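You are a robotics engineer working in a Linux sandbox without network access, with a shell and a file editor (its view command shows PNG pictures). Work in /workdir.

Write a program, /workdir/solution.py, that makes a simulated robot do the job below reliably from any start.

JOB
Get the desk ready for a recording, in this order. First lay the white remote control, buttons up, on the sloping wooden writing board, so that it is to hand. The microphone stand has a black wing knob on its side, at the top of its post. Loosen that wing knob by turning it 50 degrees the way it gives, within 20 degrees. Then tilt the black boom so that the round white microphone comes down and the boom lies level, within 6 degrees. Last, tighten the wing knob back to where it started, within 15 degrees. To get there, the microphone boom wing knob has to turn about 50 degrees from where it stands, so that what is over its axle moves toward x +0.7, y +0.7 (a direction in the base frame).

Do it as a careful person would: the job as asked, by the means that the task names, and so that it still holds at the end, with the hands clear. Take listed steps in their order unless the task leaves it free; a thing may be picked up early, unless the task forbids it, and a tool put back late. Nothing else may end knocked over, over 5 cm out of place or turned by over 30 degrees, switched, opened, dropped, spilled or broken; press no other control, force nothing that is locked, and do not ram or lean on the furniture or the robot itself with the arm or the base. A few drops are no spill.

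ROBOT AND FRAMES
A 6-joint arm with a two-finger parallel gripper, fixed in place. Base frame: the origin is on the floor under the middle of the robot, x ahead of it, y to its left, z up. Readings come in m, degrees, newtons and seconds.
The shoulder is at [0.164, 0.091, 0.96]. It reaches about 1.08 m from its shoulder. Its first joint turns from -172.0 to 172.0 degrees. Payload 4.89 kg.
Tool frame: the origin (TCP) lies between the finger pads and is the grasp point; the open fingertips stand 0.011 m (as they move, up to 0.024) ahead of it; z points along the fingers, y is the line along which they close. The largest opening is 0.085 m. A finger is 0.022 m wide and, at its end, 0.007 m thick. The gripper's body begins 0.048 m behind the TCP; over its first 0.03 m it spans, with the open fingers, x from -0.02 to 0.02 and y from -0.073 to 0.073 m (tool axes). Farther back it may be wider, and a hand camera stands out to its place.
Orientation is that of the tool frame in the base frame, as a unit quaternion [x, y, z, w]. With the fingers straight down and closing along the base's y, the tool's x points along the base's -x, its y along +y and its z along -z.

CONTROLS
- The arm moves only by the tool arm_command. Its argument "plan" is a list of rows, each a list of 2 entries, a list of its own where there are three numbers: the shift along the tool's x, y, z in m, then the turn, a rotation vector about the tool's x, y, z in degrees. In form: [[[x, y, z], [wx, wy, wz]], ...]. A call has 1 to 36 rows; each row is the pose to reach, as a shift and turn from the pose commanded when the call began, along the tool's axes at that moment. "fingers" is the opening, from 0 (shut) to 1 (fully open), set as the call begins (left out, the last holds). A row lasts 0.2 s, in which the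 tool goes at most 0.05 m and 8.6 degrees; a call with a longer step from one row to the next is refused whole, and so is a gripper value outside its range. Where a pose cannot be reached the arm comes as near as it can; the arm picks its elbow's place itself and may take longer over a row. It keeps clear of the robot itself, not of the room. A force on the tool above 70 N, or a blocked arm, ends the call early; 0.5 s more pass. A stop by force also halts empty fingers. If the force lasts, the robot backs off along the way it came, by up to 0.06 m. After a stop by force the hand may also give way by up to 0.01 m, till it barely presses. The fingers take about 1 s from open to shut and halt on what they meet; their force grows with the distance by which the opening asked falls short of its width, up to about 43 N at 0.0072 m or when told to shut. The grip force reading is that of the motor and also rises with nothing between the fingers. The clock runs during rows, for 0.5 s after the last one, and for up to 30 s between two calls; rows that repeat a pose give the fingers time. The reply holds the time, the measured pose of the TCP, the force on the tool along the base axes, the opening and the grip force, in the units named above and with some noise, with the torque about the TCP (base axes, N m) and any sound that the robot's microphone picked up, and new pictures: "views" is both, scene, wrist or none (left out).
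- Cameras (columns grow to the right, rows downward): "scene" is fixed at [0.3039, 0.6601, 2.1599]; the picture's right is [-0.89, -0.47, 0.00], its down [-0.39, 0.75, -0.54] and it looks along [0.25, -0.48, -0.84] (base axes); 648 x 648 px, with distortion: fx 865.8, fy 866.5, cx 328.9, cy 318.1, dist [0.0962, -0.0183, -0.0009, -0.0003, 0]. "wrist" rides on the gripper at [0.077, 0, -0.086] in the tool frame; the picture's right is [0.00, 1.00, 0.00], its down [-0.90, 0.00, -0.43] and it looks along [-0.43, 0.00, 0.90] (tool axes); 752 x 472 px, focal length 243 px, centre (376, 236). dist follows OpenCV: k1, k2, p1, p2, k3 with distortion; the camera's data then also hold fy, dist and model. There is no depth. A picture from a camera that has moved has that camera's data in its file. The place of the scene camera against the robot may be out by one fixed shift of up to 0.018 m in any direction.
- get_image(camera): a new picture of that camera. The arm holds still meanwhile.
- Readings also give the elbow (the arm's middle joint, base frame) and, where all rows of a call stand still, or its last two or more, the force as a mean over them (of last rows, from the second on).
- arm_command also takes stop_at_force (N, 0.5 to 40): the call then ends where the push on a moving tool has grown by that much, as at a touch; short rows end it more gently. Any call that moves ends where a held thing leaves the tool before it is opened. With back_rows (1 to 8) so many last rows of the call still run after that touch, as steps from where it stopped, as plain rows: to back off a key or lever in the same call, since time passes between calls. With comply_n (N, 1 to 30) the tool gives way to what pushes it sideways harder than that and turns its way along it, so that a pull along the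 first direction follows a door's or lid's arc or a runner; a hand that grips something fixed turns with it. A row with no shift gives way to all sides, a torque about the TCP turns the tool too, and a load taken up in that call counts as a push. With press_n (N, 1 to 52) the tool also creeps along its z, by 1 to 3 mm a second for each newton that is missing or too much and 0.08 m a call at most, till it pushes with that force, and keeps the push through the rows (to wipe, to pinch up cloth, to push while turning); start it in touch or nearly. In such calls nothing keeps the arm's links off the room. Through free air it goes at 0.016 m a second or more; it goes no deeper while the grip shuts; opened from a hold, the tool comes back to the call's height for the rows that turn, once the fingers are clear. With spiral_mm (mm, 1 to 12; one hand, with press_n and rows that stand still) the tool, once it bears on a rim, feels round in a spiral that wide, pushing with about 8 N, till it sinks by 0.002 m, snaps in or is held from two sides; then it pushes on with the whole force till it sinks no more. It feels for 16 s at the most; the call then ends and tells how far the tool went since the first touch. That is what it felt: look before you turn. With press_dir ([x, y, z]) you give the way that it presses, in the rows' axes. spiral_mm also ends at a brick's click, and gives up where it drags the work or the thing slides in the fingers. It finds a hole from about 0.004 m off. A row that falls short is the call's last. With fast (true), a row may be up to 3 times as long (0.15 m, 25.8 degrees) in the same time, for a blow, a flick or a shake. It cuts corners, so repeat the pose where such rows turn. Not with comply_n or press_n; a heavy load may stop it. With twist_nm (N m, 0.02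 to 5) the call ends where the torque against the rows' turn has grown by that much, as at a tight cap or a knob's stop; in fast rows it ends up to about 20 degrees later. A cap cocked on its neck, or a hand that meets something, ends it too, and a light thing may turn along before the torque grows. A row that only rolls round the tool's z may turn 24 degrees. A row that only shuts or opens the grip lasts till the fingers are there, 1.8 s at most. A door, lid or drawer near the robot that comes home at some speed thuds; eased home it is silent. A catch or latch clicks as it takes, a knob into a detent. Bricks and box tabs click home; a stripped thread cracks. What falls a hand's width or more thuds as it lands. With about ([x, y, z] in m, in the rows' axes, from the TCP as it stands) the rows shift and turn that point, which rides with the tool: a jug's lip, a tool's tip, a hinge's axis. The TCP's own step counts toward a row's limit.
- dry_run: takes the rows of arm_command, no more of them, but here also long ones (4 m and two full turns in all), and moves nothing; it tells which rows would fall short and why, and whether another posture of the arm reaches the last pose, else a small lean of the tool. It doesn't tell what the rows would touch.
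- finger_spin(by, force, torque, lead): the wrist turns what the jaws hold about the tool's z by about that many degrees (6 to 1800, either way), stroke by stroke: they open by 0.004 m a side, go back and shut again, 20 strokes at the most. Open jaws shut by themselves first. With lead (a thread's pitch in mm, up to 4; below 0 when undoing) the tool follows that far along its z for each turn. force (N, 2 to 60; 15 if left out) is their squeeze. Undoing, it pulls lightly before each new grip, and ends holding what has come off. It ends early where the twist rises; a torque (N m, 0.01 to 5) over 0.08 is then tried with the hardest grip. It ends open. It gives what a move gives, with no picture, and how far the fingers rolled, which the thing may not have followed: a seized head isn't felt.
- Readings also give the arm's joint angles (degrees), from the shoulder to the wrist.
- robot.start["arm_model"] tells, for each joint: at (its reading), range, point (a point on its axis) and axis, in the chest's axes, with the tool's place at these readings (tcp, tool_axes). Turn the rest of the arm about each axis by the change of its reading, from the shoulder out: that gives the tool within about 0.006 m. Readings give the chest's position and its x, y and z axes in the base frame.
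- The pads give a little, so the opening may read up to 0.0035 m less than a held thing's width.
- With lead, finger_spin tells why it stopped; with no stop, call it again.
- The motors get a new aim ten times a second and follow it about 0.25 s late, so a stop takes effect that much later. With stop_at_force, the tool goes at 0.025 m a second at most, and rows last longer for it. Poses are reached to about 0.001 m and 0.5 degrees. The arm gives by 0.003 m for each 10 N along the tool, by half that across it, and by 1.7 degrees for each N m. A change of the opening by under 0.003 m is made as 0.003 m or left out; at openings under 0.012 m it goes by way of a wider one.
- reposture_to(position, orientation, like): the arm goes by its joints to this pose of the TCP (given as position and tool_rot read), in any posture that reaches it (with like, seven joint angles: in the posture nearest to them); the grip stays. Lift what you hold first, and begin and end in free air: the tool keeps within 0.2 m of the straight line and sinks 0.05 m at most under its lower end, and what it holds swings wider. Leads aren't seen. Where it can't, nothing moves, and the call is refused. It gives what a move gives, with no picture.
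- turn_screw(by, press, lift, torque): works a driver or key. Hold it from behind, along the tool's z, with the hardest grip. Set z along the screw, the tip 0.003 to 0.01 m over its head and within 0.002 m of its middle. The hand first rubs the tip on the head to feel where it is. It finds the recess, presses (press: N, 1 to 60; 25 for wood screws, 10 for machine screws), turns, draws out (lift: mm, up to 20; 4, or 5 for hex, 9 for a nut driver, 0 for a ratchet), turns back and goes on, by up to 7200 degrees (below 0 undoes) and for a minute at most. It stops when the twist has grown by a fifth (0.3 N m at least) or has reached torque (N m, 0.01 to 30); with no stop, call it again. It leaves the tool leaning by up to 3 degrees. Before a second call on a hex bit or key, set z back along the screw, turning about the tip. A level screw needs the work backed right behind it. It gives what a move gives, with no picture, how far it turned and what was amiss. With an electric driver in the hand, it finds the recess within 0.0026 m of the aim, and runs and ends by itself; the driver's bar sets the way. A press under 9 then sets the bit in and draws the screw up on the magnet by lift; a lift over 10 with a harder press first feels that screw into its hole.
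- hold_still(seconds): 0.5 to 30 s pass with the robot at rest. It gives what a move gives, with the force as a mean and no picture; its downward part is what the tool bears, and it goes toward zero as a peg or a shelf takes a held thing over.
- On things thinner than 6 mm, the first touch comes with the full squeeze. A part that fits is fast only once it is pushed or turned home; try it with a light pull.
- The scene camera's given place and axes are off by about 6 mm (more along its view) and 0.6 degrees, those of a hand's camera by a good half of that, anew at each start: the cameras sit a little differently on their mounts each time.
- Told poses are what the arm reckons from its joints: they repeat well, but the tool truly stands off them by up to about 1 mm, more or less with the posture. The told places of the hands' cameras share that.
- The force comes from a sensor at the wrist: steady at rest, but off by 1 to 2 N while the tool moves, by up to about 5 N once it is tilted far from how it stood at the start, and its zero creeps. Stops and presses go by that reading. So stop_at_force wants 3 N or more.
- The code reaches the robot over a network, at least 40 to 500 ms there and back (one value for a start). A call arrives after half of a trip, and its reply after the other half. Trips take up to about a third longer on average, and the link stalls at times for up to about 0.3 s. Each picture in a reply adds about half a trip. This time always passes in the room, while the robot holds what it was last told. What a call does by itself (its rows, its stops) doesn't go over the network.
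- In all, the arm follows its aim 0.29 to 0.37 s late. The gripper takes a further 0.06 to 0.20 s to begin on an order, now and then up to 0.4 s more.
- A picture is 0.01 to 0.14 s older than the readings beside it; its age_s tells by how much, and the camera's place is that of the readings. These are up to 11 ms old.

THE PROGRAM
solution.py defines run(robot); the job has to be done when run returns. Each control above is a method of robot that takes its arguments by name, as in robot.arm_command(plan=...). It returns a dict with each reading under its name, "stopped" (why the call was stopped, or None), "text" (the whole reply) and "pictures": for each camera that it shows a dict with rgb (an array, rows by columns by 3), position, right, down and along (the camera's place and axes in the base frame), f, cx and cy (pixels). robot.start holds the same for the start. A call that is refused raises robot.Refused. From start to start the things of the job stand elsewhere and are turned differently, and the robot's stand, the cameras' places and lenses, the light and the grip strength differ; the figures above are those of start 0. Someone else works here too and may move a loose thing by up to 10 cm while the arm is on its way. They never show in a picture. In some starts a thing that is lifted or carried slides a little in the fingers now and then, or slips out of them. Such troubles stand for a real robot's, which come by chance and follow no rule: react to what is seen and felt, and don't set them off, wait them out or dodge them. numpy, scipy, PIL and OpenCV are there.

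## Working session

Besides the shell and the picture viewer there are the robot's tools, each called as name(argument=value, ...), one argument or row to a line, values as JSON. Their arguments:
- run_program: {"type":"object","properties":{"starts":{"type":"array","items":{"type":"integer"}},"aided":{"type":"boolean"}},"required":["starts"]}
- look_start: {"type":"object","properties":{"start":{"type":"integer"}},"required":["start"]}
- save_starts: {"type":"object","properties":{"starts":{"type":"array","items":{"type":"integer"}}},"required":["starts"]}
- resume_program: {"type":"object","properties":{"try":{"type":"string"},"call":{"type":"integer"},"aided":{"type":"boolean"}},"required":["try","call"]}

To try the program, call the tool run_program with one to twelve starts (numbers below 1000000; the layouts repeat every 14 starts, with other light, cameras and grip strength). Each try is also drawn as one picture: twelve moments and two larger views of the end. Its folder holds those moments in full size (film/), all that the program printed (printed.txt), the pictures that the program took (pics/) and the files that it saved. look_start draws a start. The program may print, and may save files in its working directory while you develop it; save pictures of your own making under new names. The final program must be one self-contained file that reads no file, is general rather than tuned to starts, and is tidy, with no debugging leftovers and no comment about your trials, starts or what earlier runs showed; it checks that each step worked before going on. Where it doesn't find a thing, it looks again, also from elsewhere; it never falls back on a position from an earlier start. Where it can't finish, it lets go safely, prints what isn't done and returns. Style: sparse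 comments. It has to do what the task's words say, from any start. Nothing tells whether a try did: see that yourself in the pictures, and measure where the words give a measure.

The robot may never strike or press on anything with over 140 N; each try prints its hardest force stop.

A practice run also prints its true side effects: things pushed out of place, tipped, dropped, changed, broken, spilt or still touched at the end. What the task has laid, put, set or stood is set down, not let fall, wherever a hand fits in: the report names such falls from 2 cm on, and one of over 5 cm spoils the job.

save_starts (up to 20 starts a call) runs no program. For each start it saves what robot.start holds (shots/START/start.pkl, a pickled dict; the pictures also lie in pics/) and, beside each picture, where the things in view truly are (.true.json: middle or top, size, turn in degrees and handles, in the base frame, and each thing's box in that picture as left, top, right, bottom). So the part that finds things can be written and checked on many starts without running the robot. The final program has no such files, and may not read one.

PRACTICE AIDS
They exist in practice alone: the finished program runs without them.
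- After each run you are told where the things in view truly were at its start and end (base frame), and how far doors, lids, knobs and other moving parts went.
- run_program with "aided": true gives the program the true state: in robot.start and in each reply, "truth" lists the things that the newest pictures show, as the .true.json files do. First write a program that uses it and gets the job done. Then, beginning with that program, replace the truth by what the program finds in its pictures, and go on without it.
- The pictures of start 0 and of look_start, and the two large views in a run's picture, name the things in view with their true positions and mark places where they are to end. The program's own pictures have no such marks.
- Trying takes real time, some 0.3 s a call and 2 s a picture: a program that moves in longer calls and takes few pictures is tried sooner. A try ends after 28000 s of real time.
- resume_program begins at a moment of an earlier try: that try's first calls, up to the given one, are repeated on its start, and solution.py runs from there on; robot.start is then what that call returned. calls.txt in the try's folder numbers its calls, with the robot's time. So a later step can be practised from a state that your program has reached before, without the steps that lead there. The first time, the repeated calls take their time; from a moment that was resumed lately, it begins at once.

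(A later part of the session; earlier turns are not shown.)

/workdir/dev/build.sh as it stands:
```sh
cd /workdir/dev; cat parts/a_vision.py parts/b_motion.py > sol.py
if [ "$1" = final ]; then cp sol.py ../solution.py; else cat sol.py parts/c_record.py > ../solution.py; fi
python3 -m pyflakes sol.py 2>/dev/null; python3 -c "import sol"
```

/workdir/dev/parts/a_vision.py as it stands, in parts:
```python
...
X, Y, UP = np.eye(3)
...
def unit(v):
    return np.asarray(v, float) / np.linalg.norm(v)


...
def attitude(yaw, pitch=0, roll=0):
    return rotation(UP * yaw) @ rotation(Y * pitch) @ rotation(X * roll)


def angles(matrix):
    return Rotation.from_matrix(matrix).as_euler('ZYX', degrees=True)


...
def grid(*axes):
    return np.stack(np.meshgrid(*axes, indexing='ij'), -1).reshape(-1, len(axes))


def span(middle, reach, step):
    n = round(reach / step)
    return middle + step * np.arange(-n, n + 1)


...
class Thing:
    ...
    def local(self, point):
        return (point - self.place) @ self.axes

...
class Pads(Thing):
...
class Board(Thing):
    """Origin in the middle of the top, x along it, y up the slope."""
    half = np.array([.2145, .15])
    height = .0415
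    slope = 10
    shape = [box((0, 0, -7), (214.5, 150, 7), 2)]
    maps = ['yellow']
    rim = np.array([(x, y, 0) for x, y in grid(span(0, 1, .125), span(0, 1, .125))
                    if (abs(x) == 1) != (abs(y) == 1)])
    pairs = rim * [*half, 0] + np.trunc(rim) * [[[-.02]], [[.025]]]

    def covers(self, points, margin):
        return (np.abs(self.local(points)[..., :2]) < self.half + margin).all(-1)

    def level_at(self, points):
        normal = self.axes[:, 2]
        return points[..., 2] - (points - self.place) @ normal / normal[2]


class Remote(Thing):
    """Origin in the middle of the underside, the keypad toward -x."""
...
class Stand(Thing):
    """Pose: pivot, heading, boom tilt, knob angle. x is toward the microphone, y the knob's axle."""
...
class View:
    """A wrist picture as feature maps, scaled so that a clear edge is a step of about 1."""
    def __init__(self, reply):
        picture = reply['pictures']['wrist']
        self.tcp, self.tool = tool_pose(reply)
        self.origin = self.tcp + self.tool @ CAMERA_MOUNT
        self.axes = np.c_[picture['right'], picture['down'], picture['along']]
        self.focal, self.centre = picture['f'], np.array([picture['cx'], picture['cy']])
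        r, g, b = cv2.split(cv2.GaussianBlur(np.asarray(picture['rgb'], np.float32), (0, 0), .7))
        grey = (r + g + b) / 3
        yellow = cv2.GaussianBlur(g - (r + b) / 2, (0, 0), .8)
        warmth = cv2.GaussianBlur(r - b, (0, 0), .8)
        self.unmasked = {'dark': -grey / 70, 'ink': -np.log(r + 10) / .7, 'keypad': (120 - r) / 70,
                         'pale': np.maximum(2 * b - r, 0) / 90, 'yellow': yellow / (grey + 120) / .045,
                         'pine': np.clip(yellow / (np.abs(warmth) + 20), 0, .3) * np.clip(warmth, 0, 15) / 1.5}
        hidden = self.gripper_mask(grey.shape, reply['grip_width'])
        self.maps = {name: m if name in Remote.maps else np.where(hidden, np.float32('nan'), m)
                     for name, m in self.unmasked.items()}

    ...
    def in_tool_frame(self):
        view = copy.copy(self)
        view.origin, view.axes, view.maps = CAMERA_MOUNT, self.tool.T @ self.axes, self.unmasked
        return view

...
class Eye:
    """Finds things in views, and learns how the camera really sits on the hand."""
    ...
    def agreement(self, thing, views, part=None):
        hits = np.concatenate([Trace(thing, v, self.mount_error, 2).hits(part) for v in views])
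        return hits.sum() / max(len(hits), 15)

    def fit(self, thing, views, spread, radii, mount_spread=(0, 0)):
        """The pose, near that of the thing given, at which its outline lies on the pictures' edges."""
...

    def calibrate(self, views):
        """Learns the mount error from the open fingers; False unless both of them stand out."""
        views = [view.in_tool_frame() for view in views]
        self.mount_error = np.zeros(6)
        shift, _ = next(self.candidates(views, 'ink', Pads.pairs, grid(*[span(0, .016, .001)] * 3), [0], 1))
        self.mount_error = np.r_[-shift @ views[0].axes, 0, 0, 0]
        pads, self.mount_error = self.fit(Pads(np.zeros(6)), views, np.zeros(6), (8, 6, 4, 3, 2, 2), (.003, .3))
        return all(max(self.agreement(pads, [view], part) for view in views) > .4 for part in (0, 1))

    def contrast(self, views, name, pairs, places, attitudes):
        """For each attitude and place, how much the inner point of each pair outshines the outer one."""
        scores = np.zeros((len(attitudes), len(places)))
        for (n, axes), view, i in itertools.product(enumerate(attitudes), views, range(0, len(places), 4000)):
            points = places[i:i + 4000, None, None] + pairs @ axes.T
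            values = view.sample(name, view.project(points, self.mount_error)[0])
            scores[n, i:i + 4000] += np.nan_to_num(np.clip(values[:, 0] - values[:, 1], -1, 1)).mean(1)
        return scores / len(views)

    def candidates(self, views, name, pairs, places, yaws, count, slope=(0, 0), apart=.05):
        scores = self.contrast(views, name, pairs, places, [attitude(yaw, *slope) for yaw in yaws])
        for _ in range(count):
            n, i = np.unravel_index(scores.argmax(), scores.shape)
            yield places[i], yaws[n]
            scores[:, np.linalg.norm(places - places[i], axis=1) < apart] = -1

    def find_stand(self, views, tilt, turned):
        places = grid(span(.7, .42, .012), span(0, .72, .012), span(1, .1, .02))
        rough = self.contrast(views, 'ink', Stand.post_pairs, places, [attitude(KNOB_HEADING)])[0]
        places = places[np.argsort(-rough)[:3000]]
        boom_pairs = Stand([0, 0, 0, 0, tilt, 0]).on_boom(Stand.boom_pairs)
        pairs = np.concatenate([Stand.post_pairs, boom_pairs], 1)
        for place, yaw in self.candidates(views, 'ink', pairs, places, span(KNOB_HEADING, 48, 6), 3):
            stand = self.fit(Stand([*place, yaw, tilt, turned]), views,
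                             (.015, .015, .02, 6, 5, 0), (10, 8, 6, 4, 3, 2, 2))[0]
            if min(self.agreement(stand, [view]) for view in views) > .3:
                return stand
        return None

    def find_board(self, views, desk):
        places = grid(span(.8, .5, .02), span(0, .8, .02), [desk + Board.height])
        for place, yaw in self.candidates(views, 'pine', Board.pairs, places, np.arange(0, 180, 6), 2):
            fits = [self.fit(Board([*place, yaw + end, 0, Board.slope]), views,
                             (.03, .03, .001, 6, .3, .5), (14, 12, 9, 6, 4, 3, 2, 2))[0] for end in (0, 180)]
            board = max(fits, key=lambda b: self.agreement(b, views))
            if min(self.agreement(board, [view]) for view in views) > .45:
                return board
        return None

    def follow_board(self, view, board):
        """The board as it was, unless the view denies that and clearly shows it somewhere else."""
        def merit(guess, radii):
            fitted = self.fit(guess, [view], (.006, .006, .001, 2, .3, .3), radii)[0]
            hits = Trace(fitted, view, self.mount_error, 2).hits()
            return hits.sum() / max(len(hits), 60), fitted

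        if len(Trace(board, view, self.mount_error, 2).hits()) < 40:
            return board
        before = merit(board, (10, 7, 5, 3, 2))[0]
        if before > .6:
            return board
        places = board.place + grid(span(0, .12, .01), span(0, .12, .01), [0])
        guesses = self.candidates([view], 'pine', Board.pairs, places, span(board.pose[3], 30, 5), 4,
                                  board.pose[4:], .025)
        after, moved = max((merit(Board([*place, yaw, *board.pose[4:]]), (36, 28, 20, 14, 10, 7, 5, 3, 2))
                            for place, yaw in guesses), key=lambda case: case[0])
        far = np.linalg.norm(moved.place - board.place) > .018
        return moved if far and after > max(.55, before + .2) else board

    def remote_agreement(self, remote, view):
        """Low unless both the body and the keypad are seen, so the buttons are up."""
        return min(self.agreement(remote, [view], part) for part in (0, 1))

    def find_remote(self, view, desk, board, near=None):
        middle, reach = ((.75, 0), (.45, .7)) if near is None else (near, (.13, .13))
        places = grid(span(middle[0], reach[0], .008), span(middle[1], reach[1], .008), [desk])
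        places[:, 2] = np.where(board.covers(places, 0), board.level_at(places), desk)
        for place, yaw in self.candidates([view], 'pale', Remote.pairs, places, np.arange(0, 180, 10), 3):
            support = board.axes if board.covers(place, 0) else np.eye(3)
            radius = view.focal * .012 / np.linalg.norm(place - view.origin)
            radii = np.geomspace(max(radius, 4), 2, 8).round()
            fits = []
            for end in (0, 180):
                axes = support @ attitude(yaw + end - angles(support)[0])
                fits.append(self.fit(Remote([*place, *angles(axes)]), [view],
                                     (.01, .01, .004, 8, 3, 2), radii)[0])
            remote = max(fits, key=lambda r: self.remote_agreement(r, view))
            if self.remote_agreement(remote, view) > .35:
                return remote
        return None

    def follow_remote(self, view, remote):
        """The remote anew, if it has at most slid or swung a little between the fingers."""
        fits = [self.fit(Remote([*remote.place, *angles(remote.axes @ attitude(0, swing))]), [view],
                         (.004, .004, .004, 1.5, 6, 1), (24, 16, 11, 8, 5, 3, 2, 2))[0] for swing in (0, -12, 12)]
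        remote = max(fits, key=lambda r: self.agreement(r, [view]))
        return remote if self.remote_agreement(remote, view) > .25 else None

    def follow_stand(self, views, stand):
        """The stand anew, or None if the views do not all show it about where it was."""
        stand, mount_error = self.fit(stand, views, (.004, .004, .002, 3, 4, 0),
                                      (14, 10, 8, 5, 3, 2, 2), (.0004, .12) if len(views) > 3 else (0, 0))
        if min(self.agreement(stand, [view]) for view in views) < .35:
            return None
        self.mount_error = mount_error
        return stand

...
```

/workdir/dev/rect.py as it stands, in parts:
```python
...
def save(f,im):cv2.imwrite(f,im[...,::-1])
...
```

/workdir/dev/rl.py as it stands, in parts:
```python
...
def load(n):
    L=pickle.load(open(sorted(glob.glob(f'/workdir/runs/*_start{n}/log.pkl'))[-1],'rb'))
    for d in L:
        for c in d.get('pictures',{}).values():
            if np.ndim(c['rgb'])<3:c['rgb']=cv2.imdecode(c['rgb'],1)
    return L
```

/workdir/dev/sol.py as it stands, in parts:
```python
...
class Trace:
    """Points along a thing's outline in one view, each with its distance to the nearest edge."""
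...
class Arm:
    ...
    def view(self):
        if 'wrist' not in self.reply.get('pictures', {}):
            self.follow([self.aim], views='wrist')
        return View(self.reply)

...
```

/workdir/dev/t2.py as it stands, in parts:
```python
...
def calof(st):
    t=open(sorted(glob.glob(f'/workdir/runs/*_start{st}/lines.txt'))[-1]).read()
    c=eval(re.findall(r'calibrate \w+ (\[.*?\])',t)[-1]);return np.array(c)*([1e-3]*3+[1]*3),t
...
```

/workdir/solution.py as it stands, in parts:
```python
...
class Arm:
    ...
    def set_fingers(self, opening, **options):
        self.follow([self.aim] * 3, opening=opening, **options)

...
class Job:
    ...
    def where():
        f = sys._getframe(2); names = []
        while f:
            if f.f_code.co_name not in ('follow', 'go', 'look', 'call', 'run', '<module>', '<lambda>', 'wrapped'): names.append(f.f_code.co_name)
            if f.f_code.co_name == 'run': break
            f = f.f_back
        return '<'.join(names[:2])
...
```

View /workdir/dev/o.png

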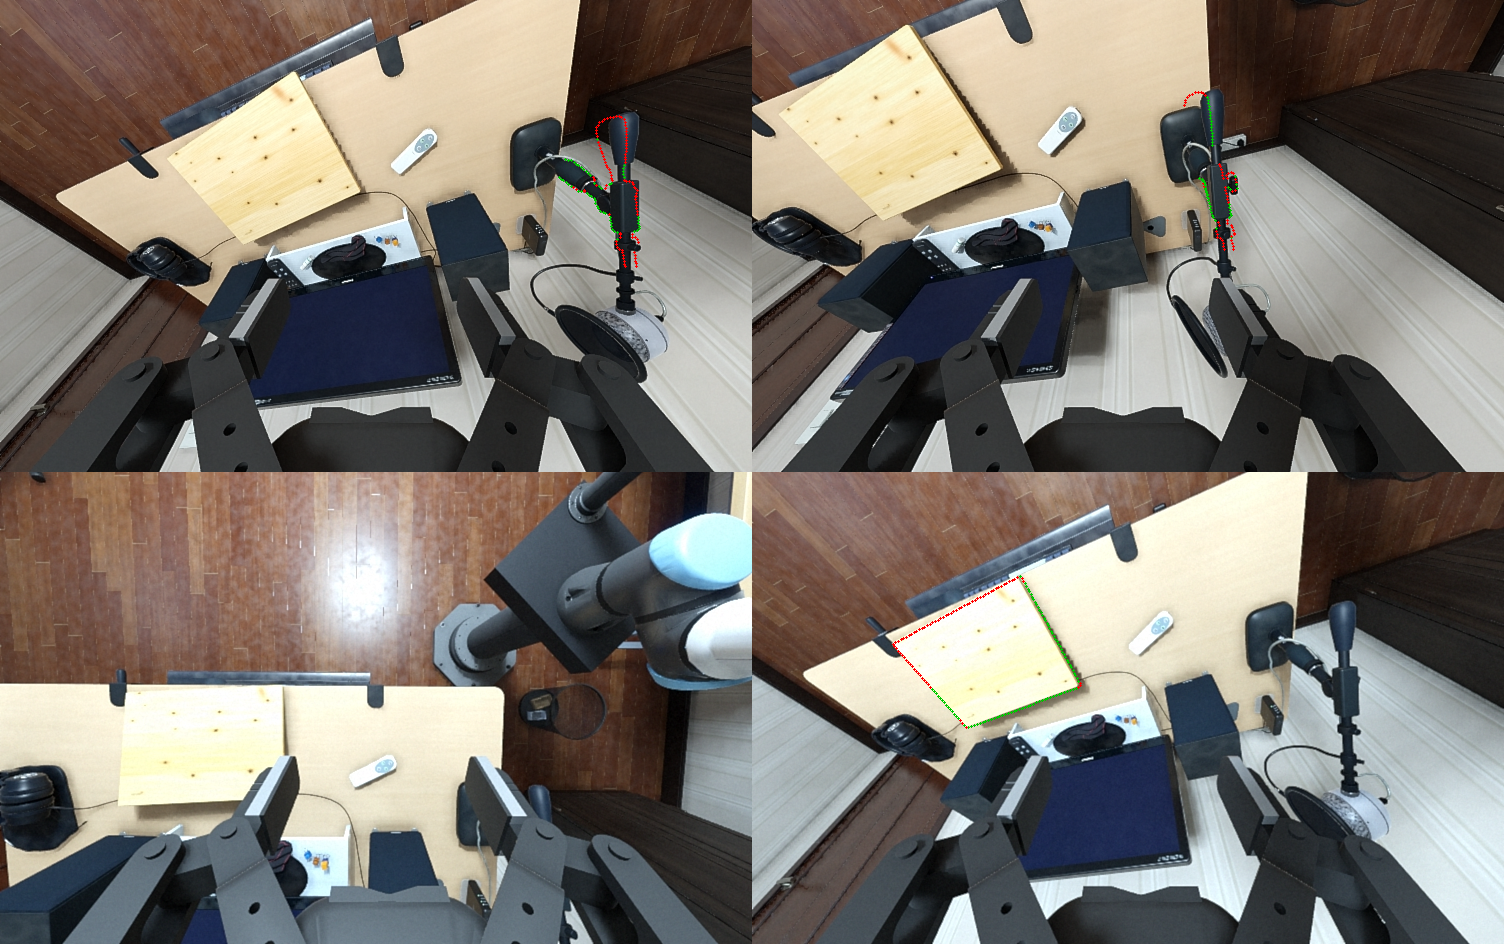

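```bash
cd /workdir/dev; python3 - <<'E'
s=open('parts/a_vision.py').read()
a=s.index("    def calibrate(self, views):");b=s.index("    def contrast(")
s=s[:a]+'''    def best_fit(self, guesses, views, spread, radii):
        fits = [self.fit(guess, views, spread, radii)[0] for guess in guesses]
        return max(fits, key=lambda thing: self.agreement(thing, views))

    def calibrate(self, views):
        """Learns the mount error from the open fingers; False unless both of them stand out."""
        views = [view.in_tool_frame() for view in views]
        pads, trials = Pads(np.zeros(6)), []
        self.mount_error = np.zeros(6)
        likely = self.candidates(views, 'ink', Pads.pairs, grid(*[span(0, .016, .001)] * 3), [0], 3, apart=.005)
        shifts = [-shift @ views[0].axes for shift, _ in likely] + [UP * z for z in (0, -.008, .008)]
        for shift in shifts:
            self.mount_error = np.r_[shift, 0, 0, 0]
            self.mount_error = self.fit(pads, views, np.zeros(6), (10, 8, 6, 4, 3, 2, 2), (.003, .3))[1]
            scores = [max(self.agreement(pads, [view], part) for view in views) for part in (0, 1)]
            trials.append((scores, self.mount_error))
        scores, self.mount_error = max(trials, key=lambda trial: sum(trial[0]))
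        return min(scores) > .4 and sum(scores) > 1.1

'''+s[b:]
a=s.index("            stand = self.fit(Stand([*place, yaw, tilt, turned]), views,");b=s.index("    def find_board(")
s=s[:a]+'''            guesses = [Stand([*place, heading, tilt, turned]) for heading in span(yaw, 14, 7)]
            stand = self.best_fit(guesses, views, (.015, .015, .02, 6, 5, 0), (10, 8, 6, 4, 3, 2, 2))
            if self.agreement(stand, views) > .5:
                return stand
        return None

'''+s[b:]
a=s.index("            fits = [self.fit(Board([*place, yaw + end");b=s.index("    def follow_board(")
s=s[:a]+'''            guesses = [Board([*place, yaw + end, 0, Board.slope]) for end in (0, 180)]
            board = self.best_fit(guesses, views, (.03, .03, .001, 6, .3, .5), (14, 12, 9, 6, 4, 3, 2, 2))
            if self.agreement(board, views) > .55:
                return board
        return None

'''+s[b:]
open('parts/a_vision.py','w').write(s)
E
sh build.sh; cat > t6.py <<'E'
import sol,rl,re,glob,numpy as np,sys,time
from t2 import calof
np.set_printoptions(precision=1,suppress=True,linewidth=200)
def one(st):
    L=rl.load(st);E=sol.Eye();old,t=calof(st);out=f'{st} '
    ks=re.findall(r'cal (\[.*?\])',t);ref=np.array(eval(ks[-1])) if ks else old*([1e3]*3+[1]*3)
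    cv=[sol.View(d) for d in L if d['tag']=='survey'];t0=time.time()
    ok=E.calibrate(cv[:1]);p=sol.Pads(np.zeros(6))
    out+=f"cal {ok} {(E.mount_error*([1e3]*3+[1]*3)-ref)[:3]} {[round(float(E.agreement(p,[cv[0].in_tool_frame()],k)),2) for k in(0,1)]} {time.time()-t0:.1f}s"
    V=[sol.View(d) for d in L if d['tag']=='search<survey'][:2];t0=time.time()
    s=E.find_stand(V,20,0)
    ag=lambda x:[round(float(E.agreement(x,[v])),2) for v in V]
    if s is None:return out+' STAND NONE'
    out+=f" | stand {s.pose[2]*1e3:.0f} {s.pose[3:5]} {ag(s)} {time.time()-t0:.1f}s";t0=time.time()
    b=E.find_board(V,s.place[2]-.272)
    out+=' BOARD NONE' if b is None else f" | board {b.pose[:2]*1e3} {b.pose[3]:.1f} {ag(b)} {time.time()-t0:.1f}s"
    return out
if __name__=='__main__':
    from multiprocessing import Pool
    for o in Pool(2).map(one,[int(a) for a in sys.argv[1:]]):print(o)
E
python3 t6.py $(seq 102 120) 122
```

```text
102 cal True [-0.1 -0.2  0.3] [0.82, 0.61] 0.2s | stand 980 [45.5 24.7] [0.91, 0.9] 1.6s | board [1001.5 -218.2] 310.2 [0.81, 0.8] 2.3s
103 cal True [-0.3 -0.3  0.1] [0.81, 0.57] 0.2s | stand 977 [45.1 24.6] [0.82, 0.82] 1.5s | board [ 956.4 -324.5] 325.4 [0.79, 0.81] 2.2s
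104 cal True [-0.  -0.2  0.2] [0.84, 0.7] 0.2s | stand 977 [46.  23.6] [0.9, 0.84] 1.4s | board [ 938.4 -231.4] 309.4 [0.92, 0.74] 2.2s
105 cal True [-0.   0.1 -0.3] [0.8, 0.64] 0.2s | stand 977 [44.9 24.4] [0.73, 0.78] 1.6s | board [ 902.4 -356.6] 322.0 [0.65, 0.79] 2.3s
106 cal True [-0.  -0.1  0.7] [0.82, 0.54] 0.2s | stand 979 [45.3 24.7] [0.89, 0.84] 1.5s | board [1012.5 -368.2] 313.8 [0.83, 0.7] 2.2s
107 cal True [-0.  -0.2  0.3] [0.81, 0.46] 0.2s | stand 979 [45.5 23.9] [0.89, 0.83] 1.4s | board [ 961.4 -327.7] 308.7 [0.87, 0.76] 2.0s
108 cal True [-0.  0. -0.] [0.82, 0.58] 0.2s | stand 981 [45.9 23.7] [0.94, 0.78] 1.4s | board [1073.3 -360.9] 314.8 [0.61, 0.91] 2.0s
109 cal True [0.1 0.1 0.7] [0.82, 0.55] 0.2s | stand 978 [45.1 24.1] [0.93, 0.97] 1.4s | board [1027.5 -354.7] 322.9 [0.83, 0.75] 1.9s
110 cal True [-0.2 -0.4  0.5] [0.81, 0.49] 0.2s | stand 980 [45.5 24.4] [0.88, 0.86] 1.4s | board [1008.9 -350.5] 307.5 [0.94, 0.78] 2.0s
111 cal False [ 0.5 -0.4  0.3] [0.76, 0.3] 0.2s | stand 978 [45.  24.6] [0.78, 0.8] 1.4s BOARD NONE
112 cal True [-0.2 -0.1 -0.3] [0.82, 0.65] 0.2s | stand 979 [45.  24.9] [0.94, 0.92] 1.3s | board [1013.6 -338.7] 305.2 [0.89, 0.67] 1.7s
113 cal True [-0.  -0.1  0.5] [0.81, 0.65] 0.2s | stand 977 [45.9 23.1] [0.93, 0.77] 1.3s | board [ 976.3 -278.7] 318.8 [0.75, 0.72] 1.7s
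114 cal False [ 0.9 -0.3 -0.1] [0.83, 0.32] 0.2s | stand 977 [45.1 24.7] [0.8, 0.88] 1.4s | board [ 965.  -385.2] 310.1 [0.52, 0.7] 2.0s
115 cal True [ 0.2 -0.  -0.4] [0.8, 0.56] 0.2s | stand 977 [45.  24.7] [0.87, 0.85] 1.3s | board [1037.1 -406.6] 294.6 [0.74, 0.74] 1.8s
116 cal True [ 0.2  0.5 -0.3] [0.82, 0.7] 0.2s | stand 977 [45.1 24.3] [0.92, 0.85] 1.4s | board [1000.8 -223.2] 309.9 [0.93, 0.83] 1.8s
117 cal True [-0.3 -0.2 -0. ] [0.82, 0.53] 0.2s | stand 980 [45.1 24.7] [0.79, 0.82] 1.4s | board [ 955.1 -320.4] 325.2 [0.84, 0.99] 2.1s
118 cal True [0.5 0.1 0.2] [0.81, 0.7] 0.2s | stand 978 [45.3 24.5] [0.92, 0.92] 1.4s | board [ 939.1 -231.8] 309.0 [0.77, 0.74] 2.1s
119 cal True [0. 0. 0.] [0.8, 0.64] 0.2s | stand 979 [44.9 24.9] [0.74, 0.8] 1.4s | board [ 907.  -356.4] 322.1 [0.79, 0.8] 1.9s
120 cal True [-0.1 -0.1 -0.3] [0.81, 0.48] 0.2s | stand 980 [45.1 24.8] [0.9, 0.84] 1.5s | board [1008.5 -366.7] 313.9 [0.82, 0.76] 1.7s
122 cal True [-0.1 -0.5  0.4] [0.82, 0.64] 0.2s | stand 980 [45.8 23.8] [0.95, 0.81] 1.4s | board [1073.6 -364.1] 314.5 [0.85, 0.76] 1.9s
```

```bash
cd /workdir/dev; cat > t7.py <<'E'
import sol,rl,numpy as np,cv2
from PIL import Image
rows=[]
for st in(111,114):
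  L=rl.load(st)
  for d in [d for d in L if d['tag']=='search<survey'][:2]:
    v=sol.View(d);rgb=d['pictures']['wrist']['rgb']
    f=lambda m:np.dstack([np.clip(np.nan_to_num(m),0,255).astype(np.uint8)]*3)
    rows.append(np.hstack([x[:280,:480] for x in(rgb,f(v.maps['pine']*80),f(v.maps['yellow']*80))]))
    if st==111:print(rgb[140:260:15,200].tolist())
Image.fromarray(np.vstack(rows)).save('o.png')
E
python3 t7.py
```

```text
[[254, 254, 250], [255, 255, 245], [255, 255, 247], [255, 255, 249], [255, 255, 226], [255, 255, 210], [255, 255, 210], [235, 229, 201]]
[[234, 225, 200], [54, 45, 33], [255, 255, 214], [255, 254, 221], [105, 95, 77], [212, 205, 184], [250, 255, 255], [125, 150, 162]]
```

View /workdir/dev/o.png

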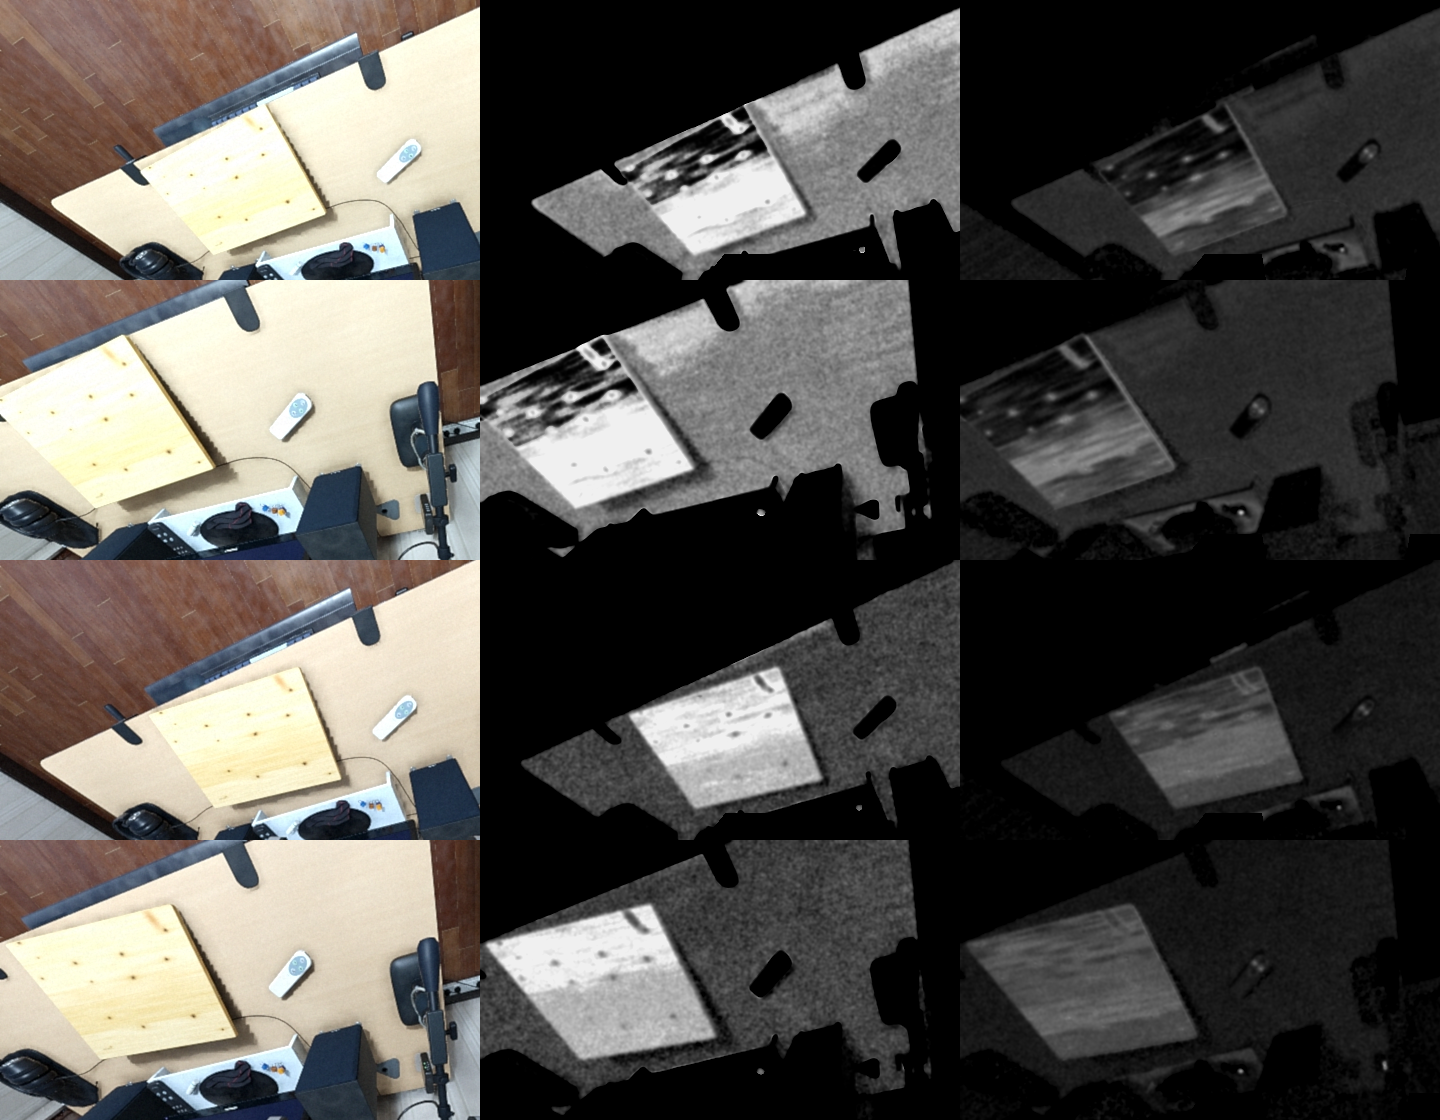

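```bash
cd /workdir/dev; cat > t8.py <<'E'
import sol,rl,re,glob,numpy as np,sys,time,cv2
from t2 import calof
np.set_printoptions(precision=1,suppress=True,linewidth=200)
T={0:(1.015,-.337,-55),1:(.982,-.277,-41),2:(.963,-.377,-50),3:(1.038,-.403,-65),4:(1.001,-.219,-50),5:(.956,-.323,-35),6:(.941,-.23,-51),7:(.909,-.353,-38),8:(1.011,-.366,-46),10:(1.075,-.366,-45),12:(1.009,-.352,-53),13:(.996,-.43,-42),9:(.962,-.328,-51.3),11:(1.0275,-.355,-37)}
def variant(d,k):
    v=sol.View(d);r,g,b=cv2.split(cv2.GaussianBlur(np.asarray(d['pictures']['wrist']['rgb'],np.float32),(0,0),.7))
    glare=np.clip((g-238)/14,0,1)
    v.maps['pine']=np.maximum(v.maps['pine'],3*glare)
    if k==1:v.maps['yellow']=v.maps['pine']/1.5
    if k==2:v.maps['yellow']=v.maps['yellow']+glare*.8
    if k==3:v.maps['yellow']=(v.maps['yellow']+v.maps['pine'])/2
    return v
def one(st):
    L=rl.load(st);E=sol.Eye();E.mount_error,t=calof(st);out=f'{st} '
    for k in(0,1,2,3):
        V=[variant(d,k) for d in L if d['tag']=='search<survey'][:2]
        tr=T[st%14];g=sol.Board([tr[0]+.012,tr[1]-.008,.7485,tr[2]+3,0,10])
        b=E.find_board(V,.707) if k==3 else E.best_fit([g],V,(.03,.03,.001,6,.3,.5),(14,12,9,6,4,3,2,2))
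        out+=' | NONE' if b is None else f" | {(b.pose[:2]-tr[:2])*1e3} {(b.pose[3]-tr[2]+180)%360-180:.1f} {E.agreement(b,V):.2f}"
    return out
if __name__=='__main__':
    from multiprocessing import Pool
    for o in Pool(2).map(one,[int(a) for a in sys.argv[1:]]):print(o)
E
python3 t8.py $(seq 102 120) 122
```

```text
102  | [0.6 1. ] 0.3 0.79 | [2.8 1.4] 0.2 0.93 | [0.6 1.1] 0.3 0.76 | [2.2 1.1] 0.3 0.90
103  | [-0.9 -0.7] 0.4 0.80 | [-2.2  1.6] 0.4 0.78 | [0.2 1.9] 0.1 0.85 | [-1.9  1.1] 0.4 0.82
104  | [-3.6 -2.4] 0.3 0.84 | [-1.7 -2.4] 0.4 0.91 | [-3.6 -2.4] 0.3 0.84 | [-2.6 -2.3] 0.3 0.92
105  | [-6.5 -2.2] -0.0 0.80 | [-3.9 -2.7] -0.4 0.86 | [-5.3  0.2] -0.2 0.94 | [-4.1 -2. ] -0.3 0.95
106  | [ 1.6 -3. ] -0.2 0.76 | [ 3.1 -3. ] -0.3 0.80 | [ 1.6 -3. ] -0.2 0.76 | [ 2.3 -2.8] -0.3 0.76
107  | [-1.   0.1] -0.0 0.81 | [0.6 0.3] 0.3 0.87 | [-1.   0.1] -0.0 0.81 | [0.  0.2] 0.1 0.94
108  | [0. 5.] -0.1 0.79 | [2.  4.3] -0.2 0.76 | [2.5 7. ] -0.2 0.77 | [1.3 4.8] -0.2 0.81
109  | [-0.5  0.7] -0.1 0.79 | [0.9 0.2] -0.1 0.78 | [-0.5  0.7] -0.1 0.79 | [0.1 0.5] -0.1 0.80
110  | [0.2 0.3] 0.5 0.83 | [ 1.8 -0.3] 0.4 0.86 | [2. 2.] 0.3 0.87 | [ 1.1 -0. ] 0.3 0.89
111  | [-4.1  3.4] 1.4 0.49 | [ 3.5 -5.9] 0.2 0.77 | [-6.1  0.6] 0.4 0.76 | [-2.7 -0.2] 0.1 0.85
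112  | [-2.2 -1.3] 0.3 0.77 | [ 0.  -1.6] 0.3 0.88 | [1.3 1.1] 0.1 0.75 | [-0.8 -1.5] 0.4 0.86
113  | [-6.3 -0.4] -0.1 0.74 | [-3.6 -1. ] -0.3 0.93 | [-6.3 -0.4] -0.1 0.74 | [-4.9 -0.4] -0.3 0.89
114  | [-1.6 -2.8] 0.2 0.74 | [ 3.  -5.3] 0.2 0.91 | [-0.2 -0.8] 0.2 0.93 | [ 0.4 -2.7] 0.2 0.90
115  | [-1.3 -2.2] -0.3 0.75 | [ 1.7 -1.2] -0.3 0.89 | [ 4.1 -0.2] -0.2 0.80 | [ 0.7 -1.5] -0.2 0.97
116  | [ 0.2 -3.9] -0.0 0.90 | [ 0.6 -3.3] -0.5 0.84 | [ 0.2 -3.9] -0.0 0.90 | [ 0.7 -3.2] -0.5 0.85
117  | [-1.4  2.3] 0.2 0.94 | [-1.1  1.3] 0.2 0.91 | [-1.3  2.4] 0.2 0.90 | [-1.2  1.7] 0.2 0.93
118  | [-2.  -1.5] 0.1 0.75 | [ 1.2 -2.4] 0.2 0.91 | [-2.  -1.5] 0.1 0.75 | [ 0.2 -1.9] 0.2 0.91
119  | [-1.7 -3.2] 0.1 0.80 | [-0.1 -1.9] -0.3 0.83 | [ 0.3 -0.2] -0.2 0.91 | [-0.7 -2.8] -0.0 0.90
120  | [-2.2 -0.9] -0.1 0.78 | [ 0.8 -1.9] -0.1 0.86 | [-0.4  1.8] -0.3 0.92 | [-0.2 -1.4] -0.1 0.95
122  | [-1.5  0.4] -0.5 0.76 | [ 2.2 -1.5] -0.2 0.93 | [-1.4  0.5] -0.5 0.76 | [-0.   0.1] -0.4 0.88
```

```bash
cd /workdir/dev; python3 - <<'E'
s=open('parts/a_vision.py').read()
a=s.index("        self.unmasked = {");b=s.index("        hidden = self.gripper_mask")
s=s[:a]+'''        hue = np.clip(yellow / (np.abs(warmth) + 20), 0, .3) * np.clip(warmth, 0, 15) / 4.5
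        glare = np.clip((g - 238) / 14, 0, 1)
        self.unmasked = {'dark': -grey / 70, 'ink': -np.log(r + 10) / .7,
                         'keypad': (120 - r) / 70, 'pale': np.maximum(2 * b - r, 0) / 90,
                         'pine': yellow / (grey + 120) / .09 + 1.5 * np.maximum(hue, glare)}
'''+s[b:]
s=s.replace("maps = ['yellow']","maps = ['pine']")
open('parts/a_vision.py','w').write(s)
E
sh build.sh; python3 t6.py $(seq 102 120) 122 | sed 's/.*| board/board/' | paste - - ; cat > t9.py <<'E'
import sol,rl,re,glob,numpy as np,sys,time,cv2
from t2 import calof
from t8 import T
np.set_printoptions(precision=0,suppress=True,linewidth=200)
def one(st):
    rng=np.random.default_rng(st)
    L=rl.load(st);E=sol.Eye();E.mount_error,t=calof(st);tr=T[st%14];true=sol.Board([tr[0],tr[1],.7485,tr[2],0,10])
    V=[sol.View(d) for d in L if d.get('pictures') and d['tag'].split('<')[0] in('grip_remote','set_fingers','hop','look_back') and 'knob' not in d['tag']]
    err=lambda b:int(1e3*np.linalg.norm(b.place-true.place))
    a=[err(E.follow_board(v,true)) for v in V]
    out=f'{st} still {a}'
    for k in range(2):
        t=rng.uniform(0,6.3);d=rng.uniform(.03,.1)
        b=sol.Board(true.pose+[d*np.cos(t),d*np.sin(t),0,rng.uniform(-15,15),0,0]);e=[err(b)]
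        for v in V:b=E.follow_board(v,b);e.append(err(b))
        out+=f' moved {e}'
    return out
if __name__=='__main__':
    from multiprocessing import Pool
    for o in Pool(2).map(one,[int(a) for a in sys.argv[1:]]):print(o.replace(', ',' '))
E
python3 t9.py $(seq 102 107) $(seq 109 120) 122
```

```text
board [1003.  -218.1] 310.3 [1.0, 0.87] 2.0s	board [ 957.7 -324.5] 325.4 [0.86, 0.71] 1.9s
board [ 939.3 -231.3] 309.4 [0.93, 0.82] 2.0s	board [ 905.1 -355.9] 321.6 [0.97, 0.93] 2.0s
board [1013.4 -368. ] 313.8 [0.87, 0.69] 1.9s	board [ 962.4 -327.6] 308.9 [0.96, 0.92] 1.8s
board [1074.7 -361.3] 314.9 [0.66, 0.88] 1.9s	board [1028.1 -354.9] 322.9 [0.83, 0.75] 1.9s
board [1009.5 -350.8] 307.3 [0.88, 0.88] 1.9s	board [ 995.5 -433. ] 318.1 [0.84, 0.79] 2.2s
board [1014.9 -338.8] 305.4 [0.95, 0.75] 1.8s	board [ 977.6 -279. ] 318.8 [0.84, 0.79] 1.9s
board [ 966.7 -384.4] 310.3 [0.82, 0.74] 1.8s	board [1039.2 -405.6] 294.8 [0.99, 0.92] 1.9s
board [1001.9 -222.8] 309.5 [0.99, 0.75] 1.9s	board [ 955.2 -321. ] 325.2 [0.93, 0.92] 1.9s
board [ 941.2 -232.3] 309.2 [0.91, 0.82] 1.9s	board [ 908.  -356.1] 322.0 [0.94, 0.89] 1.9s
board [1010.4 -367.1] 313.9 [1.0, 0.92] 1.9s	board [1075.  -364.4] 314.6 [0.94, 0.91] 1.7s
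102 still [0 0 0 0 0 53 0 0 0] moved [71 71 71 71 71 71 52 52 52 1] moved [77 77 77 77 77 77 10 10 10 10]
103 still [0 0 0 0 0 0 0 0 0 0] moved [45 45 45 45 45 45 45 45 45 45 1] moved [90 90 90 90 90 90 90 90 90 90 1]
104 still [0 0 0 0 0 0 0 0 0] moved [78 0 0 0 0 0 0 0 0 0] moved [56 1 1 1 1 1 1 1 1 1]
105 still [0 0 0 0 0 0 0 0 0 0] moved [99 17 17 17 17 17 17 17 17 17 17] moved [57 7 7 7 7 7 7 7 7 7 7]
106 still [0 0 0 0 0 0 0 0 0 0 0] moved [32 32 32 32 32 32 32 32 32 32 18 18] moved [97 97 97 97 97 97 97 97 97 97 97 9]
107 still [0 0 0 0 0 0 0 0 0] moved [63 18 18 18 18 18 14 14 14 14] moved [64 14 14 14 14 14 12 12 12 12]
109 still [0 0 0 0 0 0 0 0 0 0] moved [88 88 88 88 88 88 88 13 13 13 13] moved [71 71 71 71 71 71 71 71 71 71 1]
110 still [0 0 0 0 0 0 0 0 0 0 0 0 0 0] moved [65 65 65 65 65 65 65 65 65 65 65 65 36 36 36] moved [46 46 46 46 46 46 46 46 46 46 46 15 20 20 20]
111 still [0 0 0 0 0 0 0 0 0 0] moved [41 41 41 41 41 41 41 41 41 41 1] moved [83 83 83 83 83 83 83 83 83 83 1]
112 still [0 0 0 0 0 0 0 0 0] moved [89 89 89 89 89 89 89 89 89 1] moved [35 2 2 2 2 2 2 2 2 2]
113 still [0 0 0 0 0 0 0 0 0 0] moved [40 5 5 5 5 5 5 5 5 5 5] moved [62 8 8 8 8 8 8 8 8 8 8]
114 still [0 0 0 0 0 0 0 0 0] moved [39 39 39 39 39 39 13 13 13 13] moved [72 72 72 72 72 72 72 72 72 1]
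115 still [0 0 0 0 0 0 0 0 0] moved [72 72 72 72 72 72 72 3 3 3] moved [30 30 30 30 30 30 30 21 21 21]
116 still [0 0 0 0 0 0 0 0 0] moved [91 91 91 91 91 91 11 11 11 11] moved [65 65 65 65 65 65 11 11 11 11]
117 still [0 0 0 0 0 0 0 0 0 0] moved [41 41 41 41 41 41 41 1 1 1 1] moved [65 24 24 24 24 24 24 1 1 1 1]
118 still [0 0 0 0 0 0 0 0 0] moved [95 95 95 95 95 95 11 11 11 11] moved [67 67 67 67 67 67 11 11 11 11]
119 still [0 0 0 0 0 0 0 0 0 0] moved [81 81 81 81 81 81 81 2 2 2 2] moved [82 82 82 82 82 82 82 2 2 2 2]
120 still [0 0 0 0 0 0 0 0 0 0] moved [33 15 15 15 15 15 15 15 15 15 15] moved [70 70 70 70 70 70 70 11 11 11 11]
122 still [0 0 0 0 0 0 0 0 0 0] moved [42 42 42 42 42 42 42 42 42 42 0] moved [87 87 87 87 87 87 87 87 87 87 0]
```

```bash
cd /workdir/dev; cat > t10.py <<'E'
import sol,rl,re,glob,numpy as np,sys,time,cv2,pickle
from sol import *
from t2 import calof
from t8 import T
def fb(self,view,board):
        def merit(guess, radii):
            fitted = self.fit(guess, [view], (.006, .006, .001, 2, .3, .3), radii)[0]
            hits = Trace(fitted, view, self.mount_error, 2).hits()
            return hits.sum() / max(len(hits), 60), fitted
        n=len(Trace(board, view, self.mount_error, 2).hits())
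        before = merit(board, (10, 7, 5, 3, 2))[0]
        places = board.place + grid(span(0, .12, .01), span(0, .12, .01), [0])
        guesses = self.candidates([view], 'pine', Board.pairs, places, span(board.pose[3], 30, 5), 4,
                                  board.pose[4:], .025)
        after, moved = max((merit(Board([*place, yaw, *board.pose[4:]]), (36, 28, 20, 14, 10, 7, 5, 3, 2))
                            for place, yaw in guesses), key=lambda case: case[0])
        t=Trace(moved, view, self.mount_error, 2);h=t.hits()
        return n,before,after,moved,h.sum()
def one(st):
    rng=np.random.default_rng(st);R=[]
    L=rl.load(st);E=sol.Eye();E.mount_error,t=calof(st);tr=T[st%14];true=sol.Board([tr[0],tr[1],.7485,tr[2],0,10])
    V=[(d['tag'],sol.View(d)) for d in L if d.get('pictures') and d['tag'].split('<')[0] in('set_fingers','hop','look_back') and 'knob' not in d['tag']]
    err=lambda b:int(1e3*np.linalg.norm(b.place-true.place))
    for tag,v in V:
      for k in range(3):
        t=rng.uniform(0,6.3);d=rng.uniform(.03,.1)
        b=true if k==0 else sol.Board(true.pose+[d*np.cos(t),d*np.sin(t),0,rng.uniform(-15,15),0,0])
        n,bf,af,m,h=fb(E,v,b);R.append((st,tag.startswith('look'),k,n,bf,af,err(b),err(m),h))
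    return R
if __name__=='__main__':
    from multiprocessing import Pool
    R=np.array(sum(Pool(2).map(one,[int(a) for a in sys.argv[1:]]),[]),float);np.save('fb.npy',R)
E
python3 t10.py $(seq 102 107) $(seq 109 120) 122; python3 - <<'E'
import numpy as np
R=np.load('/workdir/dev/fb.npy');st,look,k,n,bf,af,e0,e1,h=R.T
for lo in(0,1):
  print('look_back' if lo else 'carry',((look==lo)&(k==0)).sum())
  for a,d in((.55,.2),(.6,.25),(.65,.25),(.7,.25),(.7,.3),(.75,.3)):
    acc=(n>=40)&(bf<=.6)&(af>np.maximum(a,bf+d))&(look==lo)
    print(a,d,'still wrong',(acc&(k==0)&(e1>25)).sum(),'moved right',(acc&(k>0)&(e1<=25)).sum(),'moved wrong',(acc&(k>0)&(e1>25)).sum(),'of',((k>0)&(look==lo)).sum())
E
cd ../runs; python3 - <<'E'
import re,glob,numpy as np
for f in sorted(glob.glob('00[89]*/lines.txt')):
    P=[eval(x) for x in re.findall(r'find_remote (\[.*?\])',open(f).read())[:3]]
    print(f[9:12],int(1e3*np.linalg.norm(np.subtract(P[0],P[2])[:2])),end='; ')
E
```

```text
carry 107
0.55 0.2 still wrong 1 moved right 23 moved wrong 0 of 214
0.6 0.25 still wrong 1 moved right 20 moved wrong 0 of 214
0.65 0.25 still wrong 1 moved right 18 moved wrong 0 of 214
0.7 0.25 still wrong 1 moved right 14 moved wrong 0 of 214
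0.7 0.3 still wrong 0 moved right 14 moved wrong 0 of 214
0.75 0.3 still wrong 0 moved right 8 moved wrong 0 of 214
look_back 20
0.55 0.2 still wrong 0 moved right 36 moved wrong 0 of 40
0.6 0.25 still wrong 0 moved right 36 moved wrong 0 of 40
0.65 0.25 still wrong 0 moved right 36 moved wrong 0 of 40
0.7 0.25 still wrong 0 moved right 36 moved wrong 0 of 40
0.7 0.3 still wrong 0 moved right 36 moved wrong 0 of 40
0.75 0.3 still wrong 0 moved right 36 moved wrong 0 of 40
102 0; 103 1; 104 2; 105 3; 106 1; 107 2; 108 2; 109 0; 110 2; 111 1; 112 1; 113 4; 114 1; 115 0; 116 2; 117 0; 118 1; 119 1; 120 0; 122 1; 
```

```bash
cd /workdir/dev; python3 - <<'E'
s=open('parts/a_vision.py').read()
s=s.replace("after > max(.55, before + .2)","after > max(.7, before + .3)")
a=s.index("    def find_remote(");b=s.index("    def follow_stand(")
s=s[:a]+'''    def find_remote(self, view, desk, board, near=None):
        """Flat on the desk or the board, or else propped on the board's edge."""
        middle, reach = ((.75, 0), (.45, .7)) if near is None else (near, (.13, .13))
        places = grid(span(middle[0], reach[0], .008), span(middle[1], reach[1], .008), [desk])
        places[:, 2] = np.where(board.covers(places, 0), board.level_at(places), desk)
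        for place, yaw in self.candidates([view], 'pale', Remote.pairs, places, np.arange(0, 180, 10), 3):
            ray = place - view.origin
            radii = np.geomspace(max(view.focal * .012 / np.linalg.norm(ray), 4), 2, 8).round()
            support = board.axes if board.covers(place, 0) else np.eye(3)
            cases = [(place, support @ attitude(yaw - angles(support)[0]), (.01, .01, .004, 8, 3, 2))]
            if board.covers(place, .09) and not board.covers(place, -.05):
                raised = place + ray / ray[2] * (desk + .02 - place[2])
                cases += [(raised, attitude(yaw, pitch), (.01, .01, .01, 8, 8, 5)) for pitch in (-20, 20)]
            fits = [self.fit(Remote([*spot, *angles(axes @ attitude(end))]), [view], spread, radii)[0]
                    for spot, axes, spread in cases for end in (0, 180)]
            merits = [self.remote_agreement(fit, view) for fit in fits]
            best = np.argmax(np.array(merits) + .15 * (np.arange(len(fits)) < 2))
            if merits[best] > .35:
                return fits[best]
        return None

    def follow_remote(self, view, remote):
        """The remote anew, if it has at most slid or swung a little between the fingers."""
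        guesses = [Remote([*remote.place, *angles(remote.axes @ attitude(0, swing))]) for swing in (0, -12, 12)]
        remote = self.best_fit(guesses, [view], (.004, .004, .004, 1.5, 6, 1), (24, 16, 11, 8, 5, 3, 2, 2))
        return remote if self.remote_agreement(remote, view) > .25 else None

'''+s[b:]
open('parts/a_vision.py','w').write(s)
E
cat > parts/d_drop.py <<'E'

# ---- development test: let go at the board's edge on the first carry, and only do the remote
_hop = Job.hop
_state = {'done': False}
def hop(self, remote, goal, via):
    x = abs(self.board.local(remote.place)[0]) - Board.half[0]
    want = .008 + (int(abs(self.arm.robot.start['position'][0]) * 1e4) % 5) * .012
    if not _state['done'] and x < .11 + want and via is goal.place:
        _state['done'] = True
        via = remote.place + unit((via - remote.place) * [1, 1, 0]) * (x - want)
        _hop(self, remote, goal, via)
        print('letting go', want); self.arm.set_fingers(.05); self.arm.set_fingers(0.06)
        return True
    return _hop(self, remote, goal, via)
Job.hop = hop
Job.loosen_knob = Job.level_boom = Job.tighten_knob = lambda self: None
E
sh build.sh; cat parts/d_drop.py >> ../solution.py
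```

```text
(no output)
```

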